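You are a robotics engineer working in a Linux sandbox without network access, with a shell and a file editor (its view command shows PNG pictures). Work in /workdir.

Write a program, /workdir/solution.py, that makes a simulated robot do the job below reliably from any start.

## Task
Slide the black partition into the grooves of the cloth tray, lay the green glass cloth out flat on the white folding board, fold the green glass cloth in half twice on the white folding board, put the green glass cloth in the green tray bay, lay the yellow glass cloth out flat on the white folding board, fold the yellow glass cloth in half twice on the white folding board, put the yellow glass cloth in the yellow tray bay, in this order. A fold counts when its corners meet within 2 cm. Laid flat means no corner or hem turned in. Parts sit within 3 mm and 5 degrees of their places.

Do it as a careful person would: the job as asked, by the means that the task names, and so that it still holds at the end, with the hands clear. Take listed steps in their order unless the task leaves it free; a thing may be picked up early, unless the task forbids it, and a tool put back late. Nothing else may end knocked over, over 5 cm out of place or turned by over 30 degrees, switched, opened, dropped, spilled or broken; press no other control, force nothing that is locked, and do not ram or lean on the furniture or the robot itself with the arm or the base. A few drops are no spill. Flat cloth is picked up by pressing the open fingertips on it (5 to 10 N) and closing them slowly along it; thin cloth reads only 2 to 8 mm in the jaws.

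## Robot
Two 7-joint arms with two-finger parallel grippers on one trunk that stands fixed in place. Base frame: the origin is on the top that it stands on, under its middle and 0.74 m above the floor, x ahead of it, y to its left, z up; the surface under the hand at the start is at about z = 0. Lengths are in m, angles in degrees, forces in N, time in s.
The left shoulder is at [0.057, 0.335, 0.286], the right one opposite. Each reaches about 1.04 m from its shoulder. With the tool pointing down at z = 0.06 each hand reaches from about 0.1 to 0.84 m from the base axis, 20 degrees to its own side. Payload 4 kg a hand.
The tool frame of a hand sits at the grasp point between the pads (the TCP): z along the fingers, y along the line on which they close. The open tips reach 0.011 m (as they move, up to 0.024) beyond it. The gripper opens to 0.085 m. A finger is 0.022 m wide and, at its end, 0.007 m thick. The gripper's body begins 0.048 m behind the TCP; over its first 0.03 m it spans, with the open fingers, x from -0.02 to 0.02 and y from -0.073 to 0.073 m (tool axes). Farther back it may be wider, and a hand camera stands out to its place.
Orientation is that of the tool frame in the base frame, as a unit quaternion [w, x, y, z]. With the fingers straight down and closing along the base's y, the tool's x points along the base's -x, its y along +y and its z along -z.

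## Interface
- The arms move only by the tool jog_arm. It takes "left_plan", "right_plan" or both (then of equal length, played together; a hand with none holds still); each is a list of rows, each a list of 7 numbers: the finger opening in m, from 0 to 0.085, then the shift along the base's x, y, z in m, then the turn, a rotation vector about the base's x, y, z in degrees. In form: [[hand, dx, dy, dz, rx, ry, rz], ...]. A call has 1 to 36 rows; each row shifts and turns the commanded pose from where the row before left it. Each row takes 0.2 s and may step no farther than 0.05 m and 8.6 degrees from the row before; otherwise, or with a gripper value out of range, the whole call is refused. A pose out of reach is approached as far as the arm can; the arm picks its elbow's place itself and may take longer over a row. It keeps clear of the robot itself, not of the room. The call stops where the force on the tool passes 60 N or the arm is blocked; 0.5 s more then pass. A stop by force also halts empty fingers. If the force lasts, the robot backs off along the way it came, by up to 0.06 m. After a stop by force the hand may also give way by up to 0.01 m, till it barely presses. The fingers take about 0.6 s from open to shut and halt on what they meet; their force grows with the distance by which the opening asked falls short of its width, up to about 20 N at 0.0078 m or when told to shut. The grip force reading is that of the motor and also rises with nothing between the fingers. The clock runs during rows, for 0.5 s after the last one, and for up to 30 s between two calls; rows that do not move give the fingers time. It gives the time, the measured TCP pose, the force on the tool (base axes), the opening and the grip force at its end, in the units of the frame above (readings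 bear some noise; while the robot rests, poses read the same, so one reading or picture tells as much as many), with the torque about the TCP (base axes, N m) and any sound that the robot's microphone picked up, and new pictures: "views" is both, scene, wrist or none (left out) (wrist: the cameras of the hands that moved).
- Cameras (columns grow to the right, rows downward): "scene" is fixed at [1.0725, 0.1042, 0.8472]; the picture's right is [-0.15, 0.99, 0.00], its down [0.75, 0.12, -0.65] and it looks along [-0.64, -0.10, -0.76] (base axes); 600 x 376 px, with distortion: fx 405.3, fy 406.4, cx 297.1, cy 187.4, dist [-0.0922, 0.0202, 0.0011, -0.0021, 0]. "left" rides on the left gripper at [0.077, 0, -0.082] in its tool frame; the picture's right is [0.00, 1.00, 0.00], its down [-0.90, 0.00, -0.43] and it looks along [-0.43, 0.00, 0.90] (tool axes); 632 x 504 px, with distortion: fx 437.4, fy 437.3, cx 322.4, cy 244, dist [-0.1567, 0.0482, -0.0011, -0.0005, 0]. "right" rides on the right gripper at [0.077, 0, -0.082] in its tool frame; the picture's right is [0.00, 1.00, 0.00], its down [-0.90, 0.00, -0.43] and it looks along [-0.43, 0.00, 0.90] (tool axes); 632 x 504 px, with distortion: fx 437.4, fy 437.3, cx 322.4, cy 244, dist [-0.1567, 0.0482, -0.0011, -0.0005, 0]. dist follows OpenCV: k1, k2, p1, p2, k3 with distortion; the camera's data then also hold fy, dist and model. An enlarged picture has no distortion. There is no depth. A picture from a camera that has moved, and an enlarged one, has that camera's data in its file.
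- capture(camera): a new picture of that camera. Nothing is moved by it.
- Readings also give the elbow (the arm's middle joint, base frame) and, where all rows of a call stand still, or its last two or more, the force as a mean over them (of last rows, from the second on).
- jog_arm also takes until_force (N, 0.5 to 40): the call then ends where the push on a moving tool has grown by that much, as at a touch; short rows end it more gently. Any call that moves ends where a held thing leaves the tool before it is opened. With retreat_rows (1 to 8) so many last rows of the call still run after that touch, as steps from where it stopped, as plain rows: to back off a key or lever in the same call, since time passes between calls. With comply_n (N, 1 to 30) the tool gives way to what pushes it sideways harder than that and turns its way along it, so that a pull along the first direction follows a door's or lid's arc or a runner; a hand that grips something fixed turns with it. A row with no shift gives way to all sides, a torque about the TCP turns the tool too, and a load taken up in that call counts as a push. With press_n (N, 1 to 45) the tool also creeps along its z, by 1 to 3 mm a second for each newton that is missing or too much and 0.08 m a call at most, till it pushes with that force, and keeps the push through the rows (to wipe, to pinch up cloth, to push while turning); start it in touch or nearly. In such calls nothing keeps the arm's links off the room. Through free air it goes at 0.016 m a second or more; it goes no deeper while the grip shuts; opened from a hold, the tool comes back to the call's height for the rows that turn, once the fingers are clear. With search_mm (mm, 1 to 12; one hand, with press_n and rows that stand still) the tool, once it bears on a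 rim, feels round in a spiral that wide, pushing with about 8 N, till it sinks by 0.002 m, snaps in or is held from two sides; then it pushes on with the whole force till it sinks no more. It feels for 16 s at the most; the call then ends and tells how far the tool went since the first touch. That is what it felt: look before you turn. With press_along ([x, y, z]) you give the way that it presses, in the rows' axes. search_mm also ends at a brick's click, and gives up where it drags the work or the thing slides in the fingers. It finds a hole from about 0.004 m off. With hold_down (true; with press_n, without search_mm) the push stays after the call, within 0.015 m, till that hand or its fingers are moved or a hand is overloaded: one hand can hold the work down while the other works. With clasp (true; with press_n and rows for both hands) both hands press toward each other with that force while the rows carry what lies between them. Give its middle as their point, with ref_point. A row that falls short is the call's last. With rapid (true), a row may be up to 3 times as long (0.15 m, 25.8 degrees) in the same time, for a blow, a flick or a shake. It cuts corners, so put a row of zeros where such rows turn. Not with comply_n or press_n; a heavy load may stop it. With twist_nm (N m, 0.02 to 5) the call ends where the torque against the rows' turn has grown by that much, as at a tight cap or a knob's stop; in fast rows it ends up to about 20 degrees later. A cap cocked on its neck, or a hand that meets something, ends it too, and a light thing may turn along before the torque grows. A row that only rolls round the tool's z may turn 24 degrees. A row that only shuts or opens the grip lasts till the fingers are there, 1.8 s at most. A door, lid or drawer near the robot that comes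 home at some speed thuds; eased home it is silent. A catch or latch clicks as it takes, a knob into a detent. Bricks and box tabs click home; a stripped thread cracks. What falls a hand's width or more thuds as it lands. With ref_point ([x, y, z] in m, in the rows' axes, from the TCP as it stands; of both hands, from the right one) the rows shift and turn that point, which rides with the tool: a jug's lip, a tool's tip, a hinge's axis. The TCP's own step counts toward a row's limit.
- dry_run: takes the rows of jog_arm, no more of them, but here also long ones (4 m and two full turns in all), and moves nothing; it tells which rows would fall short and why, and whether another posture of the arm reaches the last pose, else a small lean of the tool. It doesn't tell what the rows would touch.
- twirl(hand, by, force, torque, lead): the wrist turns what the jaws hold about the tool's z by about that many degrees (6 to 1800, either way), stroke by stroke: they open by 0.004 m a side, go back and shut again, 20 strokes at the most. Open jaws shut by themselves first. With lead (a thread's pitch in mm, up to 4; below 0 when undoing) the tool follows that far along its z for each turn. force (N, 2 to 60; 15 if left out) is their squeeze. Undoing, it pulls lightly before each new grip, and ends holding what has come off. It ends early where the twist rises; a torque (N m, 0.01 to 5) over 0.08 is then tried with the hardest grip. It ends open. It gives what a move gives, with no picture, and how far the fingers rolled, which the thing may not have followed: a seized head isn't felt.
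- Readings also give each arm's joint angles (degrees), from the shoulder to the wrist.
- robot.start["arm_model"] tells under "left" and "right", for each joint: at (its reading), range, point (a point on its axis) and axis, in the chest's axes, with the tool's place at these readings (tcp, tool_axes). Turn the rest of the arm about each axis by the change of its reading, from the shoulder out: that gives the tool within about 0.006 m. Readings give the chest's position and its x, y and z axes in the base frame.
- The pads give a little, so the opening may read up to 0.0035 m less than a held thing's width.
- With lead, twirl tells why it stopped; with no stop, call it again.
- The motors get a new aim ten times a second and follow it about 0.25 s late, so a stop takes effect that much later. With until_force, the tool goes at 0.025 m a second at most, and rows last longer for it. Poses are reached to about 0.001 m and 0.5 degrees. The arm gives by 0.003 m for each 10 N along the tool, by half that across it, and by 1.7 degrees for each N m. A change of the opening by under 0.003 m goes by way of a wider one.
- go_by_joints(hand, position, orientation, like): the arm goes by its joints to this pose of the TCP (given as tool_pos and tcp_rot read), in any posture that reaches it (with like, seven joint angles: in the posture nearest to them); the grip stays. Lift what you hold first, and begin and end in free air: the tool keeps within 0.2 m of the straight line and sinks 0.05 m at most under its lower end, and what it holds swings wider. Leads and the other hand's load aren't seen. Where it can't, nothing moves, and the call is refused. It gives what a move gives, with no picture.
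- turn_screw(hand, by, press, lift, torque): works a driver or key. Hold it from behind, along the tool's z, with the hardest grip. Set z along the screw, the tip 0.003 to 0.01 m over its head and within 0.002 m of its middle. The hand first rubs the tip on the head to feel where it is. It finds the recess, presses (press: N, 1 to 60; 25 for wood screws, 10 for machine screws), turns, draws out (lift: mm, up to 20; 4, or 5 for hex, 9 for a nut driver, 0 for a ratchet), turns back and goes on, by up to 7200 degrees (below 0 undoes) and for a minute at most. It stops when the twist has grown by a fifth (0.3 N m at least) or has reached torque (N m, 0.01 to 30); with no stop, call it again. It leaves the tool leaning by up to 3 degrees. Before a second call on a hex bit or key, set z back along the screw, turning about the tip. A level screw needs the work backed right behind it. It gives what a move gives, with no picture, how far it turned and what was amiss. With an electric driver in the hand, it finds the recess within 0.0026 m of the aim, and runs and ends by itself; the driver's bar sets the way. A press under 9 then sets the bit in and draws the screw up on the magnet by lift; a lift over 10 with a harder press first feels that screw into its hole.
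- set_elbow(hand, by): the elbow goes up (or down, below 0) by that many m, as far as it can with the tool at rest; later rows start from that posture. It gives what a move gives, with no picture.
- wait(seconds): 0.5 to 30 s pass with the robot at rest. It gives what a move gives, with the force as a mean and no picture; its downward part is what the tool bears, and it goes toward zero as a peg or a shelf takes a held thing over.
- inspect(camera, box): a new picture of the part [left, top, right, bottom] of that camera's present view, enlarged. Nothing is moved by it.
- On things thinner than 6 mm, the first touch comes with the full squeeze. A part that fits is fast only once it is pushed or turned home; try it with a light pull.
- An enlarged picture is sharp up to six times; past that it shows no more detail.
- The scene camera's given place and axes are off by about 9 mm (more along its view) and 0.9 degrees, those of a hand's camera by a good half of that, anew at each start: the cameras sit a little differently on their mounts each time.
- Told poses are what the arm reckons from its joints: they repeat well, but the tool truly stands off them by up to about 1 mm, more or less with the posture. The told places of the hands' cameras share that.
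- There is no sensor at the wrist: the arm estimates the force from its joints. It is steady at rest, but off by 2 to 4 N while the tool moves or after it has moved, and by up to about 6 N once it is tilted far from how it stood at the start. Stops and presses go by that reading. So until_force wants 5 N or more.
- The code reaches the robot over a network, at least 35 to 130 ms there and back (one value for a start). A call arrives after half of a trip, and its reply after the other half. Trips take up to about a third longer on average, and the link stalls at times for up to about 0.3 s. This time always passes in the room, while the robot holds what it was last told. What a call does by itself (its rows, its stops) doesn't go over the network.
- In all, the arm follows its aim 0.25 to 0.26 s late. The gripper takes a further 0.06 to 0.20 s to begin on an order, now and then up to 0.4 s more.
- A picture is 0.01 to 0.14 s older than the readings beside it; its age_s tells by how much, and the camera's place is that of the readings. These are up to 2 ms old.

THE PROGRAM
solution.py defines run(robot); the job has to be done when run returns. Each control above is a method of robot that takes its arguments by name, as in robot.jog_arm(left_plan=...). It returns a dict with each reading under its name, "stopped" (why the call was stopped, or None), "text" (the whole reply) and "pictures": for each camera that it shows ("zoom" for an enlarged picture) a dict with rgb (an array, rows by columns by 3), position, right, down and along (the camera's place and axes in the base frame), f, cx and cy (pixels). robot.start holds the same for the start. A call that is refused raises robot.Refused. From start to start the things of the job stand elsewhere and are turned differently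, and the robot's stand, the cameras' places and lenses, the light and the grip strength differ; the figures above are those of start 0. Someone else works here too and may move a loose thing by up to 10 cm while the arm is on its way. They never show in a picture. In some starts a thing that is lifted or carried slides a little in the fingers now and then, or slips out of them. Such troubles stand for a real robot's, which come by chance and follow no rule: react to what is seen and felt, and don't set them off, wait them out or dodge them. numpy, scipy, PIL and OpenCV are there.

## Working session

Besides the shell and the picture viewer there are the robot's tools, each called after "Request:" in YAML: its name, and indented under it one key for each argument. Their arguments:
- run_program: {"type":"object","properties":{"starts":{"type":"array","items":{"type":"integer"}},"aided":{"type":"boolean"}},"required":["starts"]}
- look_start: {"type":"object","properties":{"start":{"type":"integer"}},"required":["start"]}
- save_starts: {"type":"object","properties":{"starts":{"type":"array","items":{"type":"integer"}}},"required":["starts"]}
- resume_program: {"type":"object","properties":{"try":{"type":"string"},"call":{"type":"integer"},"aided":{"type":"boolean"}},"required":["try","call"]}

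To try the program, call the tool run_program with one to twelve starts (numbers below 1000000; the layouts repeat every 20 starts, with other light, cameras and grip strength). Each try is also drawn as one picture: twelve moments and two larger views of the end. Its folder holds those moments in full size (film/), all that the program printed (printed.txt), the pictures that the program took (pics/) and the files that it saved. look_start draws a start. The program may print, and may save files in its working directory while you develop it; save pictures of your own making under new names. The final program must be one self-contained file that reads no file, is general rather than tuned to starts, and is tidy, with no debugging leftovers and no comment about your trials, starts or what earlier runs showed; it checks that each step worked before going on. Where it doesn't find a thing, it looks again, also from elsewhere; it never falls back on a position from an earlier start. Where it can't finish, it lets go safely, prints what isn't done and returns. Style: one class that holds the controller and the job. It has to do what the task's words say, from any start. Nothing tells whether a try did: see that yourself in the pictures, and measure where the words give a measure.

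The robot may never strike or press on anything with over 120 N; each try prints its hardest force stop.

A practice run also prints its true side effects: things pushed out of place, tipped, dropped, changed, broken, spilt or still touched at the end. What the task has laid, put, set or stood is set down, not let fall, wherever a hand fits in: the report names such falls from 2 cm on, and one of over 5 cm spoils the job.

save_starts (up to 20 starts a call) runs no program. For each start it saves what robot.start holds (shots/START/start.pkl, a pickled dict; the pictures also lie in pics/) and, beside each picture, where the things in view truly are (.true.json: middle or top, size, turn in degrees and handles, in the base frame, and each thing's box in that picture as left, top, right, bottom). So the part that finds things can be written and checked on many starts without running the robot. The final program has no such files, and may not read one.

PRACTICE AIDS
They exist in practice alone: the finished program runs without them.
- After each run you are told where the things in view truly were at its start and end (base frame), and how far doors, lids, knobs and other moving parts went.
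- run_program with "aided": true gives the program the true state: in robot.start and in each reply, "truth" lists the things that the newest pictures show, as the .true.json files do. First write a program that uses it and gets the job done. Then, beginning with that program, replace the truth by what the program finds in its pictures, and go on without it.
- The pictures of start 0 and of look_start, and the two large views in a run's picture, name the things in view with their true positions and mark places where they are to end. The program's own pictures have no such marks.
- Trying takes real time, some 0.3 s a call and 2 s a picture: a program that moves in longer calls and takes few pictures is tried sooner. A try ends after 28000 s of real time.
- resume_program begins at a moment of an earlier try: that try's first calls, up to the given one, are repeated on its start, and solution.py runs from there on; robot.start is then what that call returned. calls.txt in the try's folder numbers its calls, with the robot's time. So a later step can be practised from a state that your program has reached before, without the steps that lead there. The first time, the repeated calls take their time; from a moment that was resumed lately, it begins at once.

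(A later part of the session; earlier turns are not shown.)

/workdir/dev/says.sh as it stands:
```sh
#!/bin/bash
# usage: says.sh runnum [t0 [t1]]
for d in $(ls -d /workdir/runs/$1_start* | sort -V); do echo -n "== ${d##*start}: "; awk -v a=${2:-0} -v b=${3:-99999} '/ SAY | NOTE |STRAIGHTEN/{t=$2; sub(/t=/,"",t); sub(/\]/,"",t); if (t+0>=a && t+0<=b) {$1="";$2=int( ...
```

```bash
cd /workdir/dev; ./says.sh 048 0 | sed 's/joints[^;]*;//g; s/ [0-9]* P [^;]*;//g; s/np.float64//g; s/ [0-9]* STRAIGHTEN[^;]*;//g; s/ [0-9]* \(line\|join\|mis\|tail\|apex?\) [^;]*;//g'
```

```text
== 129:  64 calib True board [-0.9 0.9] tray [-0.9 0.5] edge 0.213 overseen False; 83 plate [ 0.2689 0.1309 -0.0639] standing 0.82 [0.27, 0.13, 0.03]; 110 slid True 0.0027; 117 partition True [0.47, 0.415, 0.034]; 123 g 0.34/0.36; 134 pinch r8.0; 158 pinch l2.5; 184 g 0.51/0.52; 194 pinch l2.5; 222 pinch r3.5; 248 pinch l2.5; 279 MISS l0.0; 292 g 0.49/0.5; 305 pinch r4.5; 339 pinch l2.7; 372 MISS r0.0; 385 g 0.38/0.4; 400 pinch r2.5; 428 pinch l5.3; 428 lay -1; 446 g 0.70/0.72; 457 pinch l2.5 r2.0; 457 lay 1; 475 g 0.93/0.95 [265 237 275 277] [2 1 0 3] [1. 0.6 0.5 0.9] in [-3, -3, -1, -1]; 475 drag 1.0; 489 g 0.98/0.99 [274 264 274 279] [2 0 1 3] [0. 0.9 0.6 0.8] in [-4, -3, 0, -1]; 507 pinch l2.0 r2.7; 507 lay -1; 525 g 0.95/0.97 [274 251 269 275] [1 1 2 3] [1. 0.8 0.5 0.9] in [-4, -2, -1, -2]; 525 drag -1; 539 g 1.00/1.0 [275 277 275 280] [2 1 3 4] [0.9 0.9 0.5 0.9] in [-3, -3, -1, -2]; 539 diag -8.1; 552 g 0.99/1.0 [275 278 272 279] [1 1 3 4] [1. 1. 0.5 0.9] in [-4, -2, 0, -2]; 564 pinch l2.5 r2.5; 580 g 0.50/0.52; 580 fold1 [145 286] [[-9, -3, 2], [2, 2, 3]]; 601 pinch l2.5 r4.5; 633 g 0.32/0.34; 636 g 0.32/0.34; 653 pinch r2.5; 682 low agreement 0.43; 682 MISS l52.0; 688 g 0.42/0.45; 700 pinch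 r2.7; 726 pinch l2.5; 752 pinch l2.5; 752 lay -1; 775 g 0.62/0.66; 792 pinch l2.0 r2.7; 792 lay -1; 806 CAP;
== 200:  66 calib True board [0. 0.5] tray [0.5 0.2] edge 0.213 overseen True; 81 plate [ 0.3199 0.1304 -0.012 ] standing 0.84 [0.32, 0.13, 0.03]; 106 slid True 0.0028; 113 partition True [0.52, 0.414, 0.034]; 118 g 0.34/0.36; 133 pinch r3.2; 145 NOJOIN [ -24 -175]; 169 pinch l2.4; 191 pinch r2.4; 218 pinch r8.4; 218 lay -1; 237 g 0.85/0.87 [277 236 259 265] [ 1 3 8 16] [0.9 0.9 0.4 0. ] in [0, -1, -2, -1]; 252 pinch l2.4 r2.1; 252 lay 1; 268 g 0.98/1.0 [276 270 279 266] [1 3 2 3] [0.9 0.9 0.5 0.9] in [-1, -1, -1, -2]; 268 diag -21.6; 280 g 0.94/0.96 [276 269 276 266] [1 7 2 4] [0.9 0.7 0.7 1. ] in [-1, -1, -1, -2]; 291 pinch l2.4 r2.4; 305 g 0.49/0.52; 305 fold1 [149 283] [[-6, -7, 2], [-1, 1, 7]]; 321 pinch l2.4 r3.5; 348 g 0.31/0.33; 350 g 0.31/0.33; 360 pinch r2.4; 385 pinch l2.4; 416 g 0.54/0.54; 432 MISS l0.0 r2.4; 441 g 0.58/0.58; 457 pinch l2.1 r2.4; 457 lay 1; 477 g 0.54/0.55; 488 MISS l0.0 r2.4; 497 g 0.56/0.56; 512 pinch l3.8; 549 pinch r3.5; 576 pinch l2.4; 605 g 0.40/0.43; 617 pinch r2.4; 641 pinch l2.4; 641 lay -1; 660 g 0.77/0.79; 676 pinch l2.4 r2.8; 676 lay -1; 694 g 0.90/0.93 [272 277 262 237] [6 1 1 1] [0.7 0.7 1. 0.6] in [-2, -1, -1, 8]; 694 drag -1.0; 707 g 0.90/0.91 [269 278 270 242] [6 1 2 4] [0.7 0.7 1. 0.4] in [-1, -2, -1, 10]; 707 drag 1; 720 g 0.94/0.97 [275 279 280 216] [8 4 1 1] [0.4 0.6 1. 0. ] in [-2, -2, -1, 0]; 732 pinch l2.4 r2.1; 732 lay -1; 750 g 0.86/0.89 [272 280 289 187] [6 2 2 2] [0.7 0.8 0.9 0. ] in [-1, -1, -1, 50]; 762 pinch l2.4 r2.4; 762 lay 1; 779 g 0.99/1.0 [276 263 274 264] [4 1 3 3] [0.9 0.8 0.7 1. ] in [-1, -1, -1, -2]; 779 drag -1; 791 g 1.00/1.0 [272 269 277 270] [4 1 2 4] [1. 0.8 0.9 0.9] in [-3, -1, 0, -2]; 791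 diag -8.9; 802 g 0.99/1.0 [276 269 277 270] [3 1 3 4] [0.9 1. 0.9 1. ] in [-1, -1, -1, -1]; 802 CAP;
== 201:  50 calib True board [-0.2 0.5] tray [-0.5 0.7] edge 0.213 overseen True; 66 plate [ 0.3197 0.1305 -0.0381] standing 0.86 [0.32, 0.13, 0.03]; 91 slid True 0.0028; 98 partition True [0.52, 0.415, 0.034]; 102 g 0.33/0.36; 116 pinch r2.8; 144 pinch l2.8; 144 lay -1; 167 g 0.50/0.54; 178 pinch r2.1; 205 pinch l2.8; 205 lay -1; 225 g 0.33/0.37; 244 pinch r5.3; 271 pinch l5.3; 301 pinch l3.2; 301 lay -1; 323 g 0.47/0.5; 338 pinch l3.8 r6.6; 338 lay 1; 355 g 0.93/0.95 [276 280 273 241] [4 4 2 0] [0.5 0.9 0.7 0.8] in [3, -2, -2, -2]; 355 drag -1; 366 g 0.98/1.0 [271 277 275 276] [3 3 3 2] [0.9 1. 0.5 0.8] in [0, -2, -2, -2]; 366 diag -5.8; 377 pinch l2.4 r2.4; 398 g 0.49/0.52; 398 fold1 [145 286] [[-8, -8, 2], [-3, 2, 5]]; 412 pinch l3.2 r11.9; 437 g 0.33/0.36; 439 g 0.33/0.36; 449 pinch r2.4; 479 pinch l3.2; 513 pinch r3.2; 537 pinch l2.8; 563 pinch l2.4; 563 lay -1; 581 g 0.96/0.99 [275 271 257 252] [ 1 3 1 11] [1. 0.7 0.9 0. ] in [-2, -2, -1, 16]; 581 drag -1.0; 593 g 0.99/1.0 [275 271 274 264] [0 3 1 3] [1. 0.4 0.9 0.7] in [-2, -2, -2, -2]; 593 drag 1; 605 g 0.99/1.0 [276 272 271 268] [0 3 1 3] [1. 0.7 0.9 0.7] in [-3, -1, -1, -2]; 605 diag 6.5; 615 pinch l2.4 r2.4; 635 g 0.50/0.52; 635 fold1 [146 289] [[-2, 6, 1], [-2, -2, 1]]; 654 pinch l3.5 r4.6; 679 g 0.25/0.27; 679 fold2 [145 146] max 17 [[-5, -1, -3], [5, -6, -2], [4, 1, 2], [-6, 7, 2]]; 695 g 0.25/0.27; 695 round [139 149] max 17 [[-1, 4, -3], [-5, -7, -2], [2, -4, 2], [6, 5, 2]]; 705 pinch l3.5; 714 bay max 18 [[6, 1, -2], [-1, -7, -2], [0, 11, 0], [-5, -6, 2]]; 714 on wall False; 717 y 0.27/0.3; 728 pinch r2.4; 753 pinch l2.8; 753 lay -1; 774 y 0.92/0.97 [274 272 202 280] [1 1 1 0] [0.6 0.9 0.9 0.1] in [-6,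 -1, -3, 44]; 789 MISS l2.4 r0.0; 799 y 0.88/0.93 [257 263 204 272] [2 1 1 0] [1. 0.3 0.9 0.2] in [-8, -6, -3, 42]; 803 CAP;
== 202:  53 calib True board [1.5 0.8] tray [0.6 1. ] edge 0.213 overseen True; 69 plate [0.3209 0.1301 0.0418] standing 0.84 [0.32, 0.13, 0.03]; 94 slid True 0.0029; 101 partition True [0.52, 0.416, 0.034]; 104 g 0.34/0.36; 119 pinch r2.9; 141 pinch l2.9; 171 pinch l6.8; 171 lay -1; 188 g 0.51/0.55; 199 pinch l3.2 r2.1; 199 lay 1; 219 g 0.51/0.55; 235 pinch r3.6; 262 pinch l3.6; 293 pinch l5.5; 293 lay -1; 308 g 0.37/0.41; 324 pinch r2.9; 351 pinch l3.2; 381 g 0.69/0.69; 396 pinch l2.9 r2.5; 396 lay -1; 414 g 0.99/1.0 [277 265 274 274] [1 2 0 3] [0.6 0.7 0.9 1. ] in [-2, -1, -2, -2]; 414 diag 7.6; 426 g 1.00/1.0 [281 273 278 277] [3 2 2 3] [1. 0.7 0.7 0.9] in [-2, -2, -2, -3]; 437 pinch l2.5 r2.5; 451 g 0.51/0.53; 451 fold1 [145 290] [[3, 4, 2], [1, -2, 2]]; 470 pinch l4.7 r5.5; 497 g 0.28/0.29; 497 fold2 [152 165] max 24 [[-2, -10, -1], [4, 3, -1], [-6, 14, -1], [2, -9, 1]]; 512 g 0.28/0.29; 512 round [152 161] max 24 [[-9, 1, -1], [4, -5, -1], [15, 4, 0], [-8, -2, 1]]; 528 pinch l3.6; 537 bay max 9 [[4, 1, -2], [-3, -1, -1], [-4, -2, 0], [2, 2, 2]]; 537 on wall False; 540 y 0.29/0.3; 556 pinch r2.5; 592 pinch l2.9; 627 pinch r2.5; 651 pinch l2.5; 676 pinch l2.1; 676 lay -1; 699 y 0.76/0.81; 714 pinch l2.1 r2.5; 714 lay -1; 735 y 0.98/1.0 [265 271 270 270] [2 0 1 1] [0.8 0.9 0.9 0.8] in [-5, -2, -5, -3]; 735 diag -0.6; 746 pinch l2.5 r2.5; 761 y 0.49/0.51; 761 fold1 [140 282] [[0, -5, 2], [-1, -3, 6]]; 776 pinch l3.2 r2.5; 802 y 0.24/0.27; 802 fold2 [138 142] max 25 [[-14, 9, -1], [6, -4, -1], [4, -8, 1], [4, 1, 3]]; 802 CAP;
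== 203:  58 calib True board [-0.1 -1.2] tray [-0.2 -1.6] edge 0.213 overseen True; 66 plate [ 0.3195 0.129 -0.05 ] standing 0.86 [0.32, 0.13, 0.03]; 92 slid False 0.0026; 108 slid False 0.0026; 125 slid False 0.0026; 140 slid False 0.0026; 140 partition False [0.514, 0.359, 0.08]; 164 plate [ 0.533 0.083 -1.0901] standing 0.76 [0.535, 0.085, 0.035]; 190 slid False 0.0033; 202 slid False 0.0033; 214 slid False 0.0033; 230 slid False 0.0033; 230 partition False [0.509, 0.405, 0.081]; 233 NOTE ['stopped in row 10 (left hand): the held thing left the tool']; 266 plate [0.5306 0.4156 0.0863] standing 0.69 [0.531, 0.417, 0.034]; 295 slid True 0.0026; 301 partition True [0.484, 0.415, 0.006]; 305 g 0.34/0.36; 320 pinch r2.6; 332 NOJOIN [ 15 -180]; 354 pinch l2.3; 376 pinch r2.3; 396 NOJOIN [-33 -26]; 404 g 0.76/0.77; 419 pinch l2.6 r2.0; 419 lay -1; 438 g 0.96/0.98 [273 266 257 256] [2 1 0 1] [0.9 0.6 0.8 0.4] in [2, -2, -3, 0]; 438 drag -1.0; 450 g 0.99/1.0 [273 277 274 276] [3 1 4 2] [1. 0.5 0.9 1. ] in [2, -3, -2, 0]; 450 diag 4.9; 462 pinch l2.3 r2.3; 480 g 0.51/0.52; 480 fold1 [145 287] [[3, 8, 4], [-1, 6, 13]]; 480 MISS l85.1 r22.4; 482 g 0.51/0.52; 482 fold1 [145 286] [[3, 8, 4], [-1, 6, 13]]; 482 MISS l85.1 r22.4; 483 g 0.51/0.52; 483 fold1 [145 287] [[3, 8, 4], [-1, 6, 13]]; 483 MISS l85.1 r22.4; 485 g 0.51/0.52; 485 fold1 [145 287] [[3, 8, 4], [-1, 6, 13]]; 485 MISS l85.1 r22.4; 487 g 0.51/0.52; 489 g 0.51/0.52; 506 pinch l2.3 r2.0; 506 lay -1; 524 g 0.50/0.52; 535 pinch l2.6; 560 pinch r2.3; 595 g 0.59/0.61; 609 pinch l2.3; 635 pinch r5.0; 659 g 0.45/0.48; 669 pinch l2.6; 702 pinch r2.6; 734 pinch l2.6; 748 NOJOIN [117 -8]; 759 g 0.41/0.45; 769 pinch l2.3; 800 CAP;
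== 204:  53 calib True board [-0.2 0.9] tray [-0.4 1. ] edge 0.213 overseen True; 70 plate [ 0.3195 0.1304 -0.2024] standing 0.83 [0.32, 0.13, 0.03]; 96 slid True 0.0029; 104 partition True [0.52, 0.415, 0.034]; 109 g 0.34/0.35; 125 pinch r2.9; 153 pinch l2.9; 153 lay -1; 179 g 0.47/0.51; 195 pinch l2.0 r2.0; 195 lay 1; 213 g 0.98/1.0 [264 272 278 263] [2 1 3 3] [0.2 1. 0.8 1. ] in [-4, -3, -1, -3]; 213 drag 1.0; 226 g 0.99/1.0 [271 273 277 276] [4 1 2 3] [0.5 1. 0.8 1. ] in [-3, -3, -1, -3]; 226 diag -2.6; 241 pinch l2.3 r2.3; 253 g 0.79/0.8; 269 pinch l3.2 r2.9; 269 lay 1; 287 g 0.98/1.0 [271 264 280 273] [4 1 4 4] [0.8 0.8 0.7 1. ] in [-4, -2, -2, -4]; 287 diag -5.5; 298 pinch l2.3 r2.3; 315 g 0.49/0.51; 315 fold1 [144 287] [[-6, -9, 2], [-4, 1, 2]]; 336 pinch l2.3 r4.0; 364 g 0.31/0.34; 366 g 0.30/0.34; 382 pinch r3.6; 408 pinch l2.3; 408 lay -1; 429 g 0.51/0.55; 440 pinch l2.3; 467 pinch r2.9; 467 lay -1; 489 g 0.95/0.97 [276 276 260 276] [3 5 2 0] [1. 0.4 0.7 0.3] in [-5, -2, -1, -4]; 489 drag -1.0; 501 g 0.97/1.0 [276 272 271 277] [4 2 2 1] [1. 0.8 0.6 0.3] in [-5, -2, -1, -4]; 501 diag 7.2; 514 g 0.99/1.0 [278 274 277 278] [5 2 3 1] [1. 0.8 0.8 0.4] in [-5, -2, -1, -4]; 526 pinch l2.3 r2.3; 546 g 0.49/0.52; 546 fold1 [143 293] [[-6, 6, 2], [-2, -3, 2]]; 551 NOTE ['right : row 12 (row 12: the arm would meet the other arm; short by 0.011 m and 2.0 degrees)']; 567 pinch l5.6 r3.2; 589 g 0.26/0.28; 589 fold2 [143 148] max 16 [[-2, -8, -3], [4, 0, -2], [-9, 6, 1], [6, 1, 2]]; 606 g 0.26/0.29; 606 round [144 146] max 16 [[-7, 2, -3], [0, -4, -2], [5, 9, 1], [1, -6, 3]]; 618 pinch l2.0; 626 g 0.26/0.27; 626 round [146 152] max 26 [[-6, 3, -2], [10, 12, -1], [-1, -5, -1], [-1, -11, 4]]; 638 pinch l2.0; 647 g 0.28/0.31; 647 round [151 166] max 49 [[-6, -11, -2], [-5, 6, -2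], [16, 24, -1], [-6, -18, 4]]; 663 pinch l2.9; 671 g 0.28/0.3; 671 round [151 166] max 51 [[-5, -12, -1], [-5, 5, -1], [15, 27, 0], [-5, -20, 3]]; 683 pinch l2.0; 691 g 0.29/0.3; 691 round [151 172] max 62 [[20, 33, -1], [-5, 2, -1], [-7, -14, -1], [-8, -22, 4]]; 703 pinch l2.0; 711 g 0.28/0.31; 714 g 0.28/0.31; 724 pinch r1.6; 749 pinch l3.2; 749 lay -1; 770 g 0.31/0.35; 786 pinch l2.0; 802 CAP;
== 205:  53 calib True board [-0.1 0.5] tray [-0. 0.9] edge 0.213 overseen True; 69 plate [ 0.2195 0.1806 -0.2049] standing 0.83 [0.22, 0.18, 0.03]; 96 slid True 0.0032; 102 partition True [0.42, 0.465, 0.034]; 108 g 0.34/0.36; 123 pinch r2.9; 156 pinch l3.6; 188 pinch r1.9; 212 g 0.43/0.45; 223 MISS r1.2; 232 g 0.41/0.43; 247 pinch r3.2; 280 pinch l7.9; 304 pinch r2.4; 304 lay -1; 324 g 0.97/0.99 [277 277 268 269] [1 5 4 0] [1. 0.2 0.9 0.9] in [-3, -1, -2, -2]; 324 drag -1.0; 337 g 0.97/1.0 [277 274 270 275] [2 4 4 2] [1. 0.6 1. 0.9] in [-3, -2, -1, -2]; 337 diag 6.9; 348 pinch l2.4 r2.4; 362 g 0.85/0.87 [276 240 264 234] [2 3 3 1] [1. 0.8 1. 1. ] in [-3, -1, -1, -2]; 378 pinch l2.9 r1.9; 378 lay -1; 398 g 1.00/1.0 [276 276 276 270] [1 4 1 1] [1. 0.5 0.9 1. ] in [-2, -1, -2, -3]; 398 diag 4.9; 410 pinch l2.4 r2.4; 425 g 0.50/0.53; 425 fold1 [143 287] [[2, -4, 0], [-3, 0, 2]]; 438 pinch l4.8 r4.8; 459 NOTE ['left : row 16 (row 16: joint 6, 7 at its end (1 is at the shoulder); short by 0.009 m and 11.0 degrees)']; 459 NOTE ['left : row 1 (row 1: joint 6, 7 at its end (1 is at the shoulder); short by 0.006 m and 7.0 degrees)']; 481 g 0.25/0.27; 481 fold2 [143 148] max 13 [[-5, 5, -2], [3, 0, 0], [3, -5, 1], [-1, -1, 2]]; 494 NOTE ['stopped in row 3 (left hand): the held thing left the tool']; 496 g 0.25/0.27; 496 round [141 148] max 14 [[5, 6, -2], [-1, -3, 0], [-5, -4, 1], [-1,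 1, 2]]; 508 pinch l3.2; 517 bay max 26 [[8, 6, -1], [-11, -11, -1], [4, -8, 0], [-1, 13, 2]]; 517 on wall False; 520 y 0.28/0.3; 532 pinch l2.4; 563 pinch r1.6; 584 pinch l2.4; 599 y 0.38/0.42; 611 pinch r2.9; 646 pinch l2.4; 668 pinch r3.2; 699 pinch r2.9; 699 lay -1; 716 y 0.55/0.59; 731 MISS l4.3 r0.0; 740 y 0.59/0.62; 752 pinch l4.0 r1.9; 752 lay -1; 771 y 0.64/0.67; 783 MISS l3.2 r0.0; 793 y 0.65/0.69; 801 CAP;
== 206:  57 calib True board [-1. -0.2] tray [-1.1 -0.9] edge 0.213 overseen True; 72 plate [ 0.2687 0.18 -0.1357] standing 0.8 [0.27, 0.18, 0.03]; 98 slid True 0.0028; 105 partition True [0.47, 0.463, 0.034]; 109 g 0.33/0.36; 119 pinch r2.4; 148 pinch l2.4; 162 NOJOIN [135 90]; 177 pinch l2.4; 189 NOJOIN [97 79]; 200 pinch r2.4; 227 pinch r12.0; 227 lay -1; 244 g 0.47/0.51; 255 MISS l2.4 r1.3; 265 g 0.51/0.55; 277 MISS l2.4 r1.3; 286 g 0.56/0.59; 298 MISS l0.0 r9.7; 307 g 0.60/0.64; 322 MISS l0.0 r3.2; 331 g 0.66/0.69; 347 MISS l2.4 r0.0; 350 NOTE ['right : row 8 (row 8: joint 4 at its end (1 is at the shoulder); short by 0.006 m and 0.0 degrees)']; 353 NOTE ['right : row 3 (row 3: joint 4 at its end (1 is at the shoulder); short by 0.021 m and 0.0 degrees)']; 358 g 0.68/0.73; 374 pinch l2.8 r4.1; 374 lay -1; 393 g 0.74/0.78; 406 pinch l2.4 r2.0; 406 lay 1; 423 g 0.95/0.95 [270 276 269 265] [ 5 1 1 15] [1. 0.7 1. 0. ] in [-1, -3, -2, 10]; 434 pinch l2.0 r2.0; 434 lay 1; 452 g 0.97/0.98 [269 264 265 275] [ 4 1 1 10] [0.8 0.7 1. 0. ] in [-2, -3, -2, 9]; 452 drag -1; 465 g 1.00/1.0 [271 277 277 281] [ 3 1 1 16] [0.7 0.9 1. 0. ] in [-2, -2, -2, 10]; 476 MISS l2.4 r0.0; 486 g 1.00/1.0 [269 277 277 280] [ 5 0 1 16] [1. 0.8 1. 0. ] in [-2, -1, -2, 10]; 501 MISS l2.8 r1.3; 511 g 0.99/1.0 [264 262 271 280] [ 4 5 1 13] [0.9 0.8 1. 0. ] in [-2, -2, -2, 10]; 523 pinch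 l2.4 r2.0; 523 lay 1; 542 g 0.98/1.0 [259 262 271 277] [ 6 5 2 11] [1. 0. 1. 0.] in [-1, -1, -2, 10]; 562 MISS r1.3; 572 g 0.98/1.0 [261 258 272 279] [ 3 4 1 13] [0.8 0. 1. 0. ] in [-3, -3, -2, 10]; 582 MISS r1.3; 592 g 0.98/0.99 [263 256 272 279] [ 3 3 1 14] [0.6 0. 1. 0. ] in [-4, -3, -2, 11]; 602 pinch r2.4; 626 pinch l2.8; 655 pinch l3.2; 655 lay -1; 675 g 0.69/0.73; 686 pinch l2.0 r2.4; 686 lay 1; 704 g 0.93/0.94 [275 215 284 273] [2 6 3 6] [0.8 0.4 0.3 0.8] in [-2, -3, 12, 0]; 719 pinch l2.0 r2.4; 719 lay -1; 738 g 0.74/0.76; 751 MISS l0.0 r2.4; 761 g 0.84/0.86 [261 270 266 216] [ 6 12 3 1] [1. 0. 1. 0.4] in [-2, 7, -2, -1]; 773 MISS l1.5 r2.0; 783 g 0.93/0.94 [268 272 263 248] [ 7 11 2 2] [0.8 0. 1. 1. ] in [-3, 7, -2, 0]; 795 MISS l0.0 r2.0; 804 g 0.89/0.9 [265 270 267 234] [ 6 12 3 1] [0.7 0. 0.9 0.5] in [-2, 8, -3, 0]; 804 CAP;
== 207:  113 calib True board [0.2 0.1] tray [ 0.7 -0.9] edge 0.213 overseen True; 128 plate [ 0.3198 0.1295 -0.0606] standing 0.84 [0.32, 0.13, 0.03]; 154 slid True 0.0029; 161 partition True [0.521, 0.412, 0.034]; 167 g 0.34/0.36; 177 pinch r2.3; 203 pinch l2.0; 203 lay -1; 223 g 0.76/0.78; 238 pinch l2.3 r2.3; 238 lay 1; 255 g 1.00/1.0 [276 277 272 274] [2 1 7 1] [0.9 1. 0.5 0.9] in [-2, -3, -2, -1]; 255 diag -10.1; 266 g 0.99/1.0 [277 278 278 277] [2 1 5 5] [0.8 1. 0.5 1. ] in [-2, -3, -2, -1]; 276 pinch l2.3 r2.3; 286 g 0.79/0.82; 298 pinch l2.3 r2.3; 298 lay 1; 315 g 0.99/1.0 [263 277 278 265] [3 1 4 3] [0.6 1. 0.5 1. ] in [0, -2, -2, -1]; 315 drag 1.0; 327 g 1.00/1.0 [271 278 278 276] [0 0 5 3] [0.9 1. 0.6 1. ] in [0, -1, -2, -2]; 327 diag -2.5; 337 pinch l2.3 r2.3; 347 g 0.79/0.82; 359 pinch l2.9 r2.3; 359 lay 1; 376 g 0.98/1.0 [271 259 279 277] [1 0 6 4] [1. 1. 0.5 1. ] in [-1, -2, -3, -2]; 376 drag 1.0; 389 g 1.00/1.0 [273 273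 279 277] [1 0 5 3] [1. 1. 0.7 0.9] in [-1, -2, -2, -3]; 389 diag -9.2; 399 g 0.98/0.99 [271 273 277 275] [1 1 5 4] [1. 1. 0.7 1. ] in [0, -1, -2, -2]; 416 pinch l2.3 r2.3; 434 g 0.50/0.52; 434 fold1 [146 286] [[-11, -3, 0], [-1, 4, 4]]; 454 pinch l2.3 r3.6; 479 g 0.30/0.32; 481 g 0.30/0.32; 492 pinch r2.9; 528 pinch l2.9; 553 pinch r6.8; 553 lay -1; 574 g 0.40/0.43; 587 pinch r12.7; 616 pinch l2.3; 616 lay -1; 639 g 0.63/0.65; 654 pinch l4.0 r2.0; 654 lay 1; 670 g 0.89/0.91 [210 260 281 265] [0 2 3 3] [0.5 0.6 1. 1. ] in [-1, 9, -2, 0]; 686 pinch l2.3 r2.0; 686 lay -1; 704 g 1.00/1.0 [273 277 275 265] [2 2 1 2] [0.7 0.6 0.9 0.8] in [0, -3, -1, -2]; 704 diag -1.4; 715 pinch l2.3 r2.3; 731 g 0.50/0.52; 731 fold1 [144 288] [[3, 0, 4], [-2, 1, 3]]; 747 pinch l3.2 r8.5; 773 g 0.25/0.27; 773 fold2 [141 149] max 19 [[7, -1, -2], [-6, 10, 0], [0, -8, 0], [1, -2, 2]]; 788 g 0.25/0.26; 788 round [141 144] max 20 [[0, -7, -2], [10, 7, -1], [-8, -1, 0], [-1, -1, 4]]; 800 pinch l3.6; 807 CAP;
== 208:  49 calib True board [ 0. -0.3] tray [ 0.2 -0.3] edge 0.213 overseen True; 63 plate [ 0.3199 0.1292 -0.179 ] standing 0.84 [0.32, 0.13, 0.03]; 88 slid True 0.0028; 95 partition True [0.52, 0.415, 0.034]; 101 g 0.33/0.36; 112 pinch r2.3; 135 MISS l0.0; 146 g 0.45/0.48; 158 pinch r2.3; 180 pinch l2.3; 205 MISS l0.0; 214 g 0.50/0.49; 229 MISS l3.9 r0.7; 238 g 0.50/0.5; 253 MISS l0.0 r2.3; 262 g 0.48/0.49; 277 MISS l1.2 r3.7; 288 g 0.47/0.48; 304 pinch r3.7; 337 pinch l3.2; 367 pinch r2.3; 402 pinch r2.3; 402 lay -1; 419 g 0.97/0.99 [271 265 280 275] [0 3 7 2] [1. 0.9 0.8 0.9] in [-3, -4, -3, 0]; 419 diag 1.3; 430 pinch l2.3 r2.3; 445 g 0.50/0.51; 445 fold1 [145 287] [[1, 3, 2], [0, -1, 1]]; 452 NOTE ['left : row 13 (row 13: the arm would meet the other arm; short by 0.011 m and 7.0 degrees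)', 'right hand out of reach, approached as far as the arm can: row 1; 467 pinch l2.3 r3.9; 493 g 0.30/0.31; 495 g 0.29/0.31; 511 pinch r3.7; 541 pinch l2.3; 572 pinch r3.2; 594 pinch l2.3; 623 pinch l2.3; 623 lay -1; 641 g 0.94/0.96 [273 272 242 261] [3 0 4 5] [0.7 0.7 0.7 0.4] in [-3, 0, -2, -1]; 641 drag -1.0; 653 g 0.97/0.98 [271 274 251 271] [3 0 1 6] [0.7 0.6 1. 0.5] in [-3, -1, -2, -2]; 653 drag 1; 665 g 0.98/1.0 [275 278 253 272] [3 1 1 5] [0.7 0.6 0.9 0.3] in [-2, -1, -2, -1]; 665 drag -1; 677 g 0.98/1.0 [272 279 253 272] [3 1 2 6] [0.8 0.7 1. 0.5] in [-2, 0, -1, -1]; 693 pinch l2.1 r2.3; 693 lay -1; 713 g 1.00/1.0 [273 280 274 272] [3 1 0 2] [0.7 0.6 1. 1. ] in [-2, 0, -1, 0]; 713 diag -10.9; 724 g 0.99/1.0 [277 282 274 275] [3 2 1 4] [0.7 0.8 1. 1. ] in [-2, -1, -3, 0]; 736 pinch l2.3 r2.3; 751 g 0.51/0.52; 751 fold1 [148 284] [[4, -1, 1], [-4, 0, 6]]; 755 NOTE ['left : row 12 (row 12: the arm would meet the other arm; short by 0.006 m and 4.0 degrees)', 'right hand out of reach, approached as far as the arm can: row 1; 772 pinch l6.9 r3.7; 798 g 0.26/0.28; 798 fold2 [144 149] max 23 [[-7, 2, -1], [3, -1, -1], [4, -11, 0], [0, 11, 3]]; 803 CAP;
== 211:  54 calib True board [-0.1 -0.7] tray [ 1. -0.3] edge 0.213 overseen True; 68 plate [ 0.3204 0.1789 -0.0319] standing 0.85 [0.32, 0.18, 0.03]; 95 slid True 0.0028; 102 partition True [0.52, 0.465, 0.034]; 105 g 0.33/0.36; 121 pinch r2.4; 144 pinch l2.4; 174 pinch l2.0; 174 lay -1; 192 g 0.99/1.0 [273 274 280 265] [1 1 2 2] [0.8 1. 0.9 1. ] in [-2, -5, -4, -1]; 192 diag -5.2; 204 pinch l2.4 r2.4; 221 g 0.50/0.53; 221 fold1 [144 287] [[1, -2, 2], [0, 4, 2]]; 235 pinch l4.8 r8.0; 263 g 0.25/0.28; 263 fold2 [144 147] max 15 [[-4, -2, -1], [1, 8, 1], [7, 1, 1], [-4, -7, 1]]; 279 g 0.26/0.28; 279 round [146 147] max 13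 [[-1, 4, -1], [6, 1, 1], [2, -7, 1], [-6, 3, 1]]; 295 pinch l4.0; 305 bay max 57 [[27, 25, 0], [-1, -6, 0], [-9, -8, 0], [-17, -11, 2]]; 305 on wall False; 308 y 0.28/0.3; 319 pinch r2.8; 344 pinch l2.4; 344 lay -1; 364 y 0.56/0.59; 376 pinch l2.0 r4.4; 376 lay -1; 395 y 0.53/0.55; 412 pinch l2.0 r2.4; 412 lay 1; 430 y 0.64/0.69; 441 pinch l2.0 r2.8; 441 lay 1; 459 y 0.70/0.75; 470 pinch l2.0 r2.4; 470 lay -1; 492 y 0.97/1.0 [268 268 271 270] [ 4 2 2 14] [0.4 0.7 0.9 0. ] in [-2, -7, -5, 9]; 503 MISS l2.4 r1.2; 513 y 0.97/1.0 [275 268 268 273] [ 3 1 2 12] [0.6 0.7 0.9 0. ] in [-2, -4, -6, 8]; 528 MISS l2.8 r1.2; 539 y 0.96/1.0 [272 272 269 269] [ 3 1 2 11] [0.8 0.6 0.9 0. ] in [-1, -5, -5, 2]; 539 drag -1; 551 y 0.97/1.0 [268 276 275 277] [2 1 2 5] [0.8 0.6 1. 0.7] in [0, -3, -6, -3]; 551 diag -9.8; 563 y 0.96/1.0 [270 274 273 275] [3 1 1 6] [0.9 0.7 1. 0.8] in [-1, -3, -5, -2]; 575 pinch l2.4 r2.4; 591 y 0.49/0.52; 591 fold1 [146 281] [[5, -1, 4], [-5, 1, 6]]; 595 NOTE ['right : row 12 (row 12: the arm would meet the other arm; short by 0.037 m and 5.0 degrees)']; 606 pinch l4.4 r3.6; 634 y 0.25/0.29; 644 fold2 [142 150] max 23 [[-4, 7, -7], [2, 8, -5], [1, -12, 5], [0, -4, 6]]; 660 y 0.26/0.28; 660 round [147 148] max 23 [[7, 4, -7], [8, -2, -5], [-12, -2, 5], [-4, 0, 8]]; 676 pinch l3.6; 686 bay max 29 [[5, -5, -7], [5, -14, -4], [2, 13, 4], [-11, 7, 7]]; 686 on wall False; 689 END;
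== 216:  64 calib True board [-0.4 0.6] tray [-0.7 1.1] edge 0.214 overseen False; 80 plate [0.2193 0.1806 0.0413] standing 0.83 [0.22, 0.18, 0.03]; 107 slid True 0.0028; 114 partition True [0.42, 0.466, 0.034]; 121 g 0.34/0.36; 135 pinch r3.2; 159 pinch l1.8; 183 MISS l0.7; 192 g 0.74/0.8; 207 pinch l2.8; 242 pinch r3.5; 268 pinch l2.4; 299 MISS l0.0; 312 g 0.59/0.58; 327 MISS l1.0 r2.4; 336 g 0.63/0.63; 350 NOTE ['stopped in row 3 (right hand): the held thing left the tool']; 350 MISS l3.5 r0.0; 362 g 0.64/0.66; 378 MISS l0.0 r2.1; 386 g 0.64/0.66; 398 NOTE ['stopped in row 3 (left hand): the held thing left the tool']; 398 MISS l0.0 r2.1; 409 g 0.66/0.67; 422 pinch l2.8; 451 pinch r3.2; 481 g 0.45/0.48; 506 pinch r3.8; 538 pinch l3.2; 569 pinch l2.4; 593 pinch r2.4; 620 pinch r2.4; 620 lay -1; 640 g 0.64/0.67; 650 MISS l2.4 r1.0; 659 g 0.65/0.68; 675 pinch l2.4 r2.4; 675 lay 1; 696 g 0.97/1.0 [260 270 273 248] [5 0 2 2] [0. 1. 1. 0.6] in [-1, -3, -1, -2]; 696 drag 1.0; 708 g 0.98/1.0 [266 264 276 273] [2 1 2 3] [0.9 0.8 1. 0.6] in [1, -3, -1, -3]; 708 drag -1; 721 g 0.99/1.0 [266 272 277 270] [1 0 2 3] [0.9 0.9 1. 0.6] in [-1, -2, -1, -3]; 721 diag 21.8; 732 g 0.95/0.97 [274 270 270 267] [2 1 5 3] [0.9 0.9 1. 0.6] in [0, -1, -2, -3]; 744 pinch l2.4 r2.4; 761 g 0.50/0.52; 761 fold1 [147 285] [[-8, 6, 16], [2, -1, 3]]; 779 pinch l5.9 r3.5; 802 NOTE ['left : row 16 (row 16: joint 6, 7 at its end (1 is at the shoulder); short by 0.008 m and 11.0 degrees)']; 802 CAP;
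```

```bash
cd /workdir/dev; ls -la; wc -l p[0-9]_*.py; cat build.sh; cat run_final.txt
```

```text
total 15912
drwxr-xr-x 4 agent agent    4096 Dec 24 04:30 .
drwxr-xr-x 8 agent agent    4096 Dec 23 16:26 ..
-rw-r--r-- 1 agent agent    4519 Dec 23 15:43 base.py
-rwxr-xr-x 1 agent agent     123 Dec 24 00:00 build.sh
-rw-r--r-- 1 agent agent    4598 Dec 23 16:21 cal_test.py
-rw-r--r-- 1 agent agent     360 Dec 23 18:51 cs.py
-rw-r--r-- 1 agent agent    1082 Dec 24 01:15 ds.py
-rw-r--r-- 1 agent agent 9819056 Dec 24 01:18 ds_033_035.pkl
-rw-r--r-- 1 agent agent    1247 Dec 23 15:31 e1.py
-rw-r--r-- 1 agent agent    2439 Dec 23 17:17 e10.py
-rw-r--r-- 1 agent agent    1809 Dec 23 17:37 e11.py
-rw-r--r-- 1 agent agent    3182 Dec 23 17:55 e12.py
-rw-r--r-- 1 agent agent    1510 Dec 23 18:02 e13.py
-rw-r--r-- 1 agent agent    1091 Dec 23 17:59 e14.py
-rw-r--r-- 1 agent agent    1666 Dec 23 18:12 e15.py
-rw-r--r-- 1 agent agent    2942 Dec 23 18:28 e16.py
-rw-r--r-- 1 agent agent    2934 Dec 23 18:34 e17.py
-rw-r--r-- 1 agent agent     960 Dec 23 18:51 e18.py
-rw-r--r-- 1 agent agent    1476 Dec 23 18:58 e19.py
-rw-r--r-- 1 agent agent     655 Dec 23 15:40 e2.py
-rw-r--r-- 1 agent agent    1559 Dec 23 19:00 e20.py
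-rw-r--r-- 1 agent agent    2219 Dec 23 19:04 e21.py
-rw-r--r-- 1 agent agent    2627 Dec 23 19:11 e22.py
-rw-r--r-- 1 agent agent     809 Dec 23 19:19 e23.py
-rw-r--r-- 1 agent agent    1364 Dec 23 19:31 e24.py
-rw-r--r-- 1 agent agent    2823 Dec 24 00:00 e25.py
-rw-r--r-- 1 agent agent     421 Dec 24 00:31 e26.py
-rw-r--r-- 1 agent agent    1931 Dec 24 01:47 e27.py
-rw-r--r-- 1 agent agent      80 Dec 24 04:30 e28.py
-rw-r--r-- 1 agent agent     592 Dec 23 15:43 e3.py
-rw-r--r-- 1 agent agent     521 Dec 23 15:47 e4.py
-rw-r--r-- 1 agent agent     853 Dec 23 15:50 e5.py
-rw-r--r-- 1 agent agent    1280 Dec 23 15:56 e6.py
-rw-r--r-- 1 agent agent    1641 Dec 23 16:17 e7.py
-rw-r--r-- 1 agent agent     725 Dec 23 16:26 e8.py
-rw-r--r-- 1 agent agent    3654 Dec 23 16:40 e9.py
-rw-r--r-- 1 agent agent 5935726 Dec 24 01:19 feat.pkl
-rw-r--r-- 1 agent agent    1445 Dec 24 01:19 feat.py
-rw-r--r-- 1 agent agent    1261 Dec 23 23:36 fold_view.py
-rw-r--r-- 1 agent agent     806 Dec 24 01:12 h.py
-rw-r--r-- 1 agent agent    1127 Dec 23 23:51 heaps.py
-rw-r--r-- 1 agent agent    9806 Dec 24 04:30 hooks.py
-rw-r--r-- 1 agent agent     359 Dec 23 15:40 kin.py
-rwxr-xr-x 1 agent agent      94 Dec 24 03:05 last.sh
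-rw-r--r-- 1 agent agent     741 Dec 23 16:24 lib.py
-rw-r--r-- 1 agent agent    1190 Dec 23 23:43 merit.py
-rw-r--r-- 1 agent agent     750 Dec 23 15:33 mont.py
drwxr-xr-x 2 agent agent    4096 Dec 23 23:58 old033
drwxr-xr-x 2 agent agent    4096 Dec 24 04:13 old046
-rw-r--r-- 1 agent agent    5208 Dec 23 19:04 old_p5.txt
-rw-r--r-- 1 agent agent   10327 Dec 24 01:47 old_p6_035.txt
-rw-r--r-- 1 agent agent    4868 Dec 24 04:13 p0_head.py
-rw-r--r-- 1 agent agent    7025 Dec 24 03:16 p1_motion.py
-rw-r--r-- 1 agent agent   16534 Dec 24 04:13 p2_see.py
-rw-r--r-- 1 agent agent   11632 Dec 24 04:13 p3_part.py
-rw-r--r-- 1 agent agent    9922 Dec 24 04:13 p4_clothsee.py
-rw-r--r-- 1 agent agent    8477 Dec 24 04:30 p5_clothmove.py
-rw-r--r-- 1 agent agent   12284 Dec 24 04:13 p6_flat.py
-rw-r--r-- 1 agent agent    9500 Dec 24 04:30 p7_fold.py
-rw-r--r-- 1 agent agent    1748 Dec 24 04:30 p8_job.py
-rw-r--r-- 1 agent agent    1256 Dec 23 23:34 pick.py
-rw-r--r-- 1 agent agent    2132 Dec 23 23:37 pinches.py
-rw-r--r-- 1 agent agent     651 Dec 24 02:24 pl.py
-rw-r--r-- 1 agent agent     824 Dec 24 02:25 r1.py
-rw-r--r-- 1 agent agent    2543 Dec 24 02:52 r2.py
-rw-r--r-- 1 agent agent    3162 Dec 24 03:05 r3.py
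-rw-r--r-- 1 agent agent    3311 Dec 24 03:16 r4.py
-rw-r--r-- 1 agent agent    3386 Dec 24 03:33 r5.py
-rw-r--r-- 1 agent agent    2367 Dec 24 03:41 r6.py
-rw-r--r-- 1 agent agent    4168 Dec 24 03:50 r7.py
-rw-r--r-- 1 agent agent     239 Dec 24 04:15 r8.py
-rwxr-xr-x 1 agent agent     143 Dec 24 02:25 rb.sh
-rw-r--r-- 1 agent agent    1477 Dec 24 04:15 resume_state.py
-rw-r--r-- 1 agent agent      45 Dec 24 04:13 run_final.txt
-rwxr-xr-x 1 agent agent     496 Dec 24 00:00 says.sh
-rwxr-xr-x 1 agent agent     206 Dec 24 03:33 show.sh
-rwxr-xr-x 1 agent agent     265 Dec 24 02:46 sl.sh
-rw-r--r-- 1 agent agent   79447 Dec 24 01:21 sol_e26.py
-rw-r--r-- 1 agent agent    1294 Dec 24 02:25 state.py
-rw-r--r-- 1 agent agent    1197 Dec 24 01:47 t.py
-rw-r--r-- 1 agent agent     607 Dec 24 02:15 t1.py
-rw-r--r-- 1 agent agent     333 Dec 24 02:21 t2.py
-rw-r--r-- 1 agent agent    1489 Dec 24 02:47 t3.py
-rw-r--r-- 1 agent agent    1510 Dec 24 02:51 t4.py
-rw-r--r-- 1 agent agent    1541 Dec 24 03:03 t5.py
-rw-r--r-- 1 agent agent    1313 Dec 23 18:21 tags.py
-rw-r--r-- 1 agent agent    1501 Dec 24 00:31 tags2.py
-rwxr-xr-x 1 agent agent      79 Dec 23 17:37 v.sh
-rw-r--r-- 1 agent agent    2094 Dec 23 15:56 vis.py
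  110 p0_head.py
  134 p1_motion.py
  284 p2_see.py
  196 p3_part.py
  161 p4_clothsee.py
  126 p5_clothmove.py
  195 p6_flat.py
  170 p7_fold.py
   45 p8_job.py
 1421 total
#!/bin/bash
cd /workdir; cat dev/p[0-9]_*.py dev/hooks.py dev/$1.py > solution.py; python3 -m py_compile solution.py; date


def run(robot):
    ClothJob(robot).work()
```

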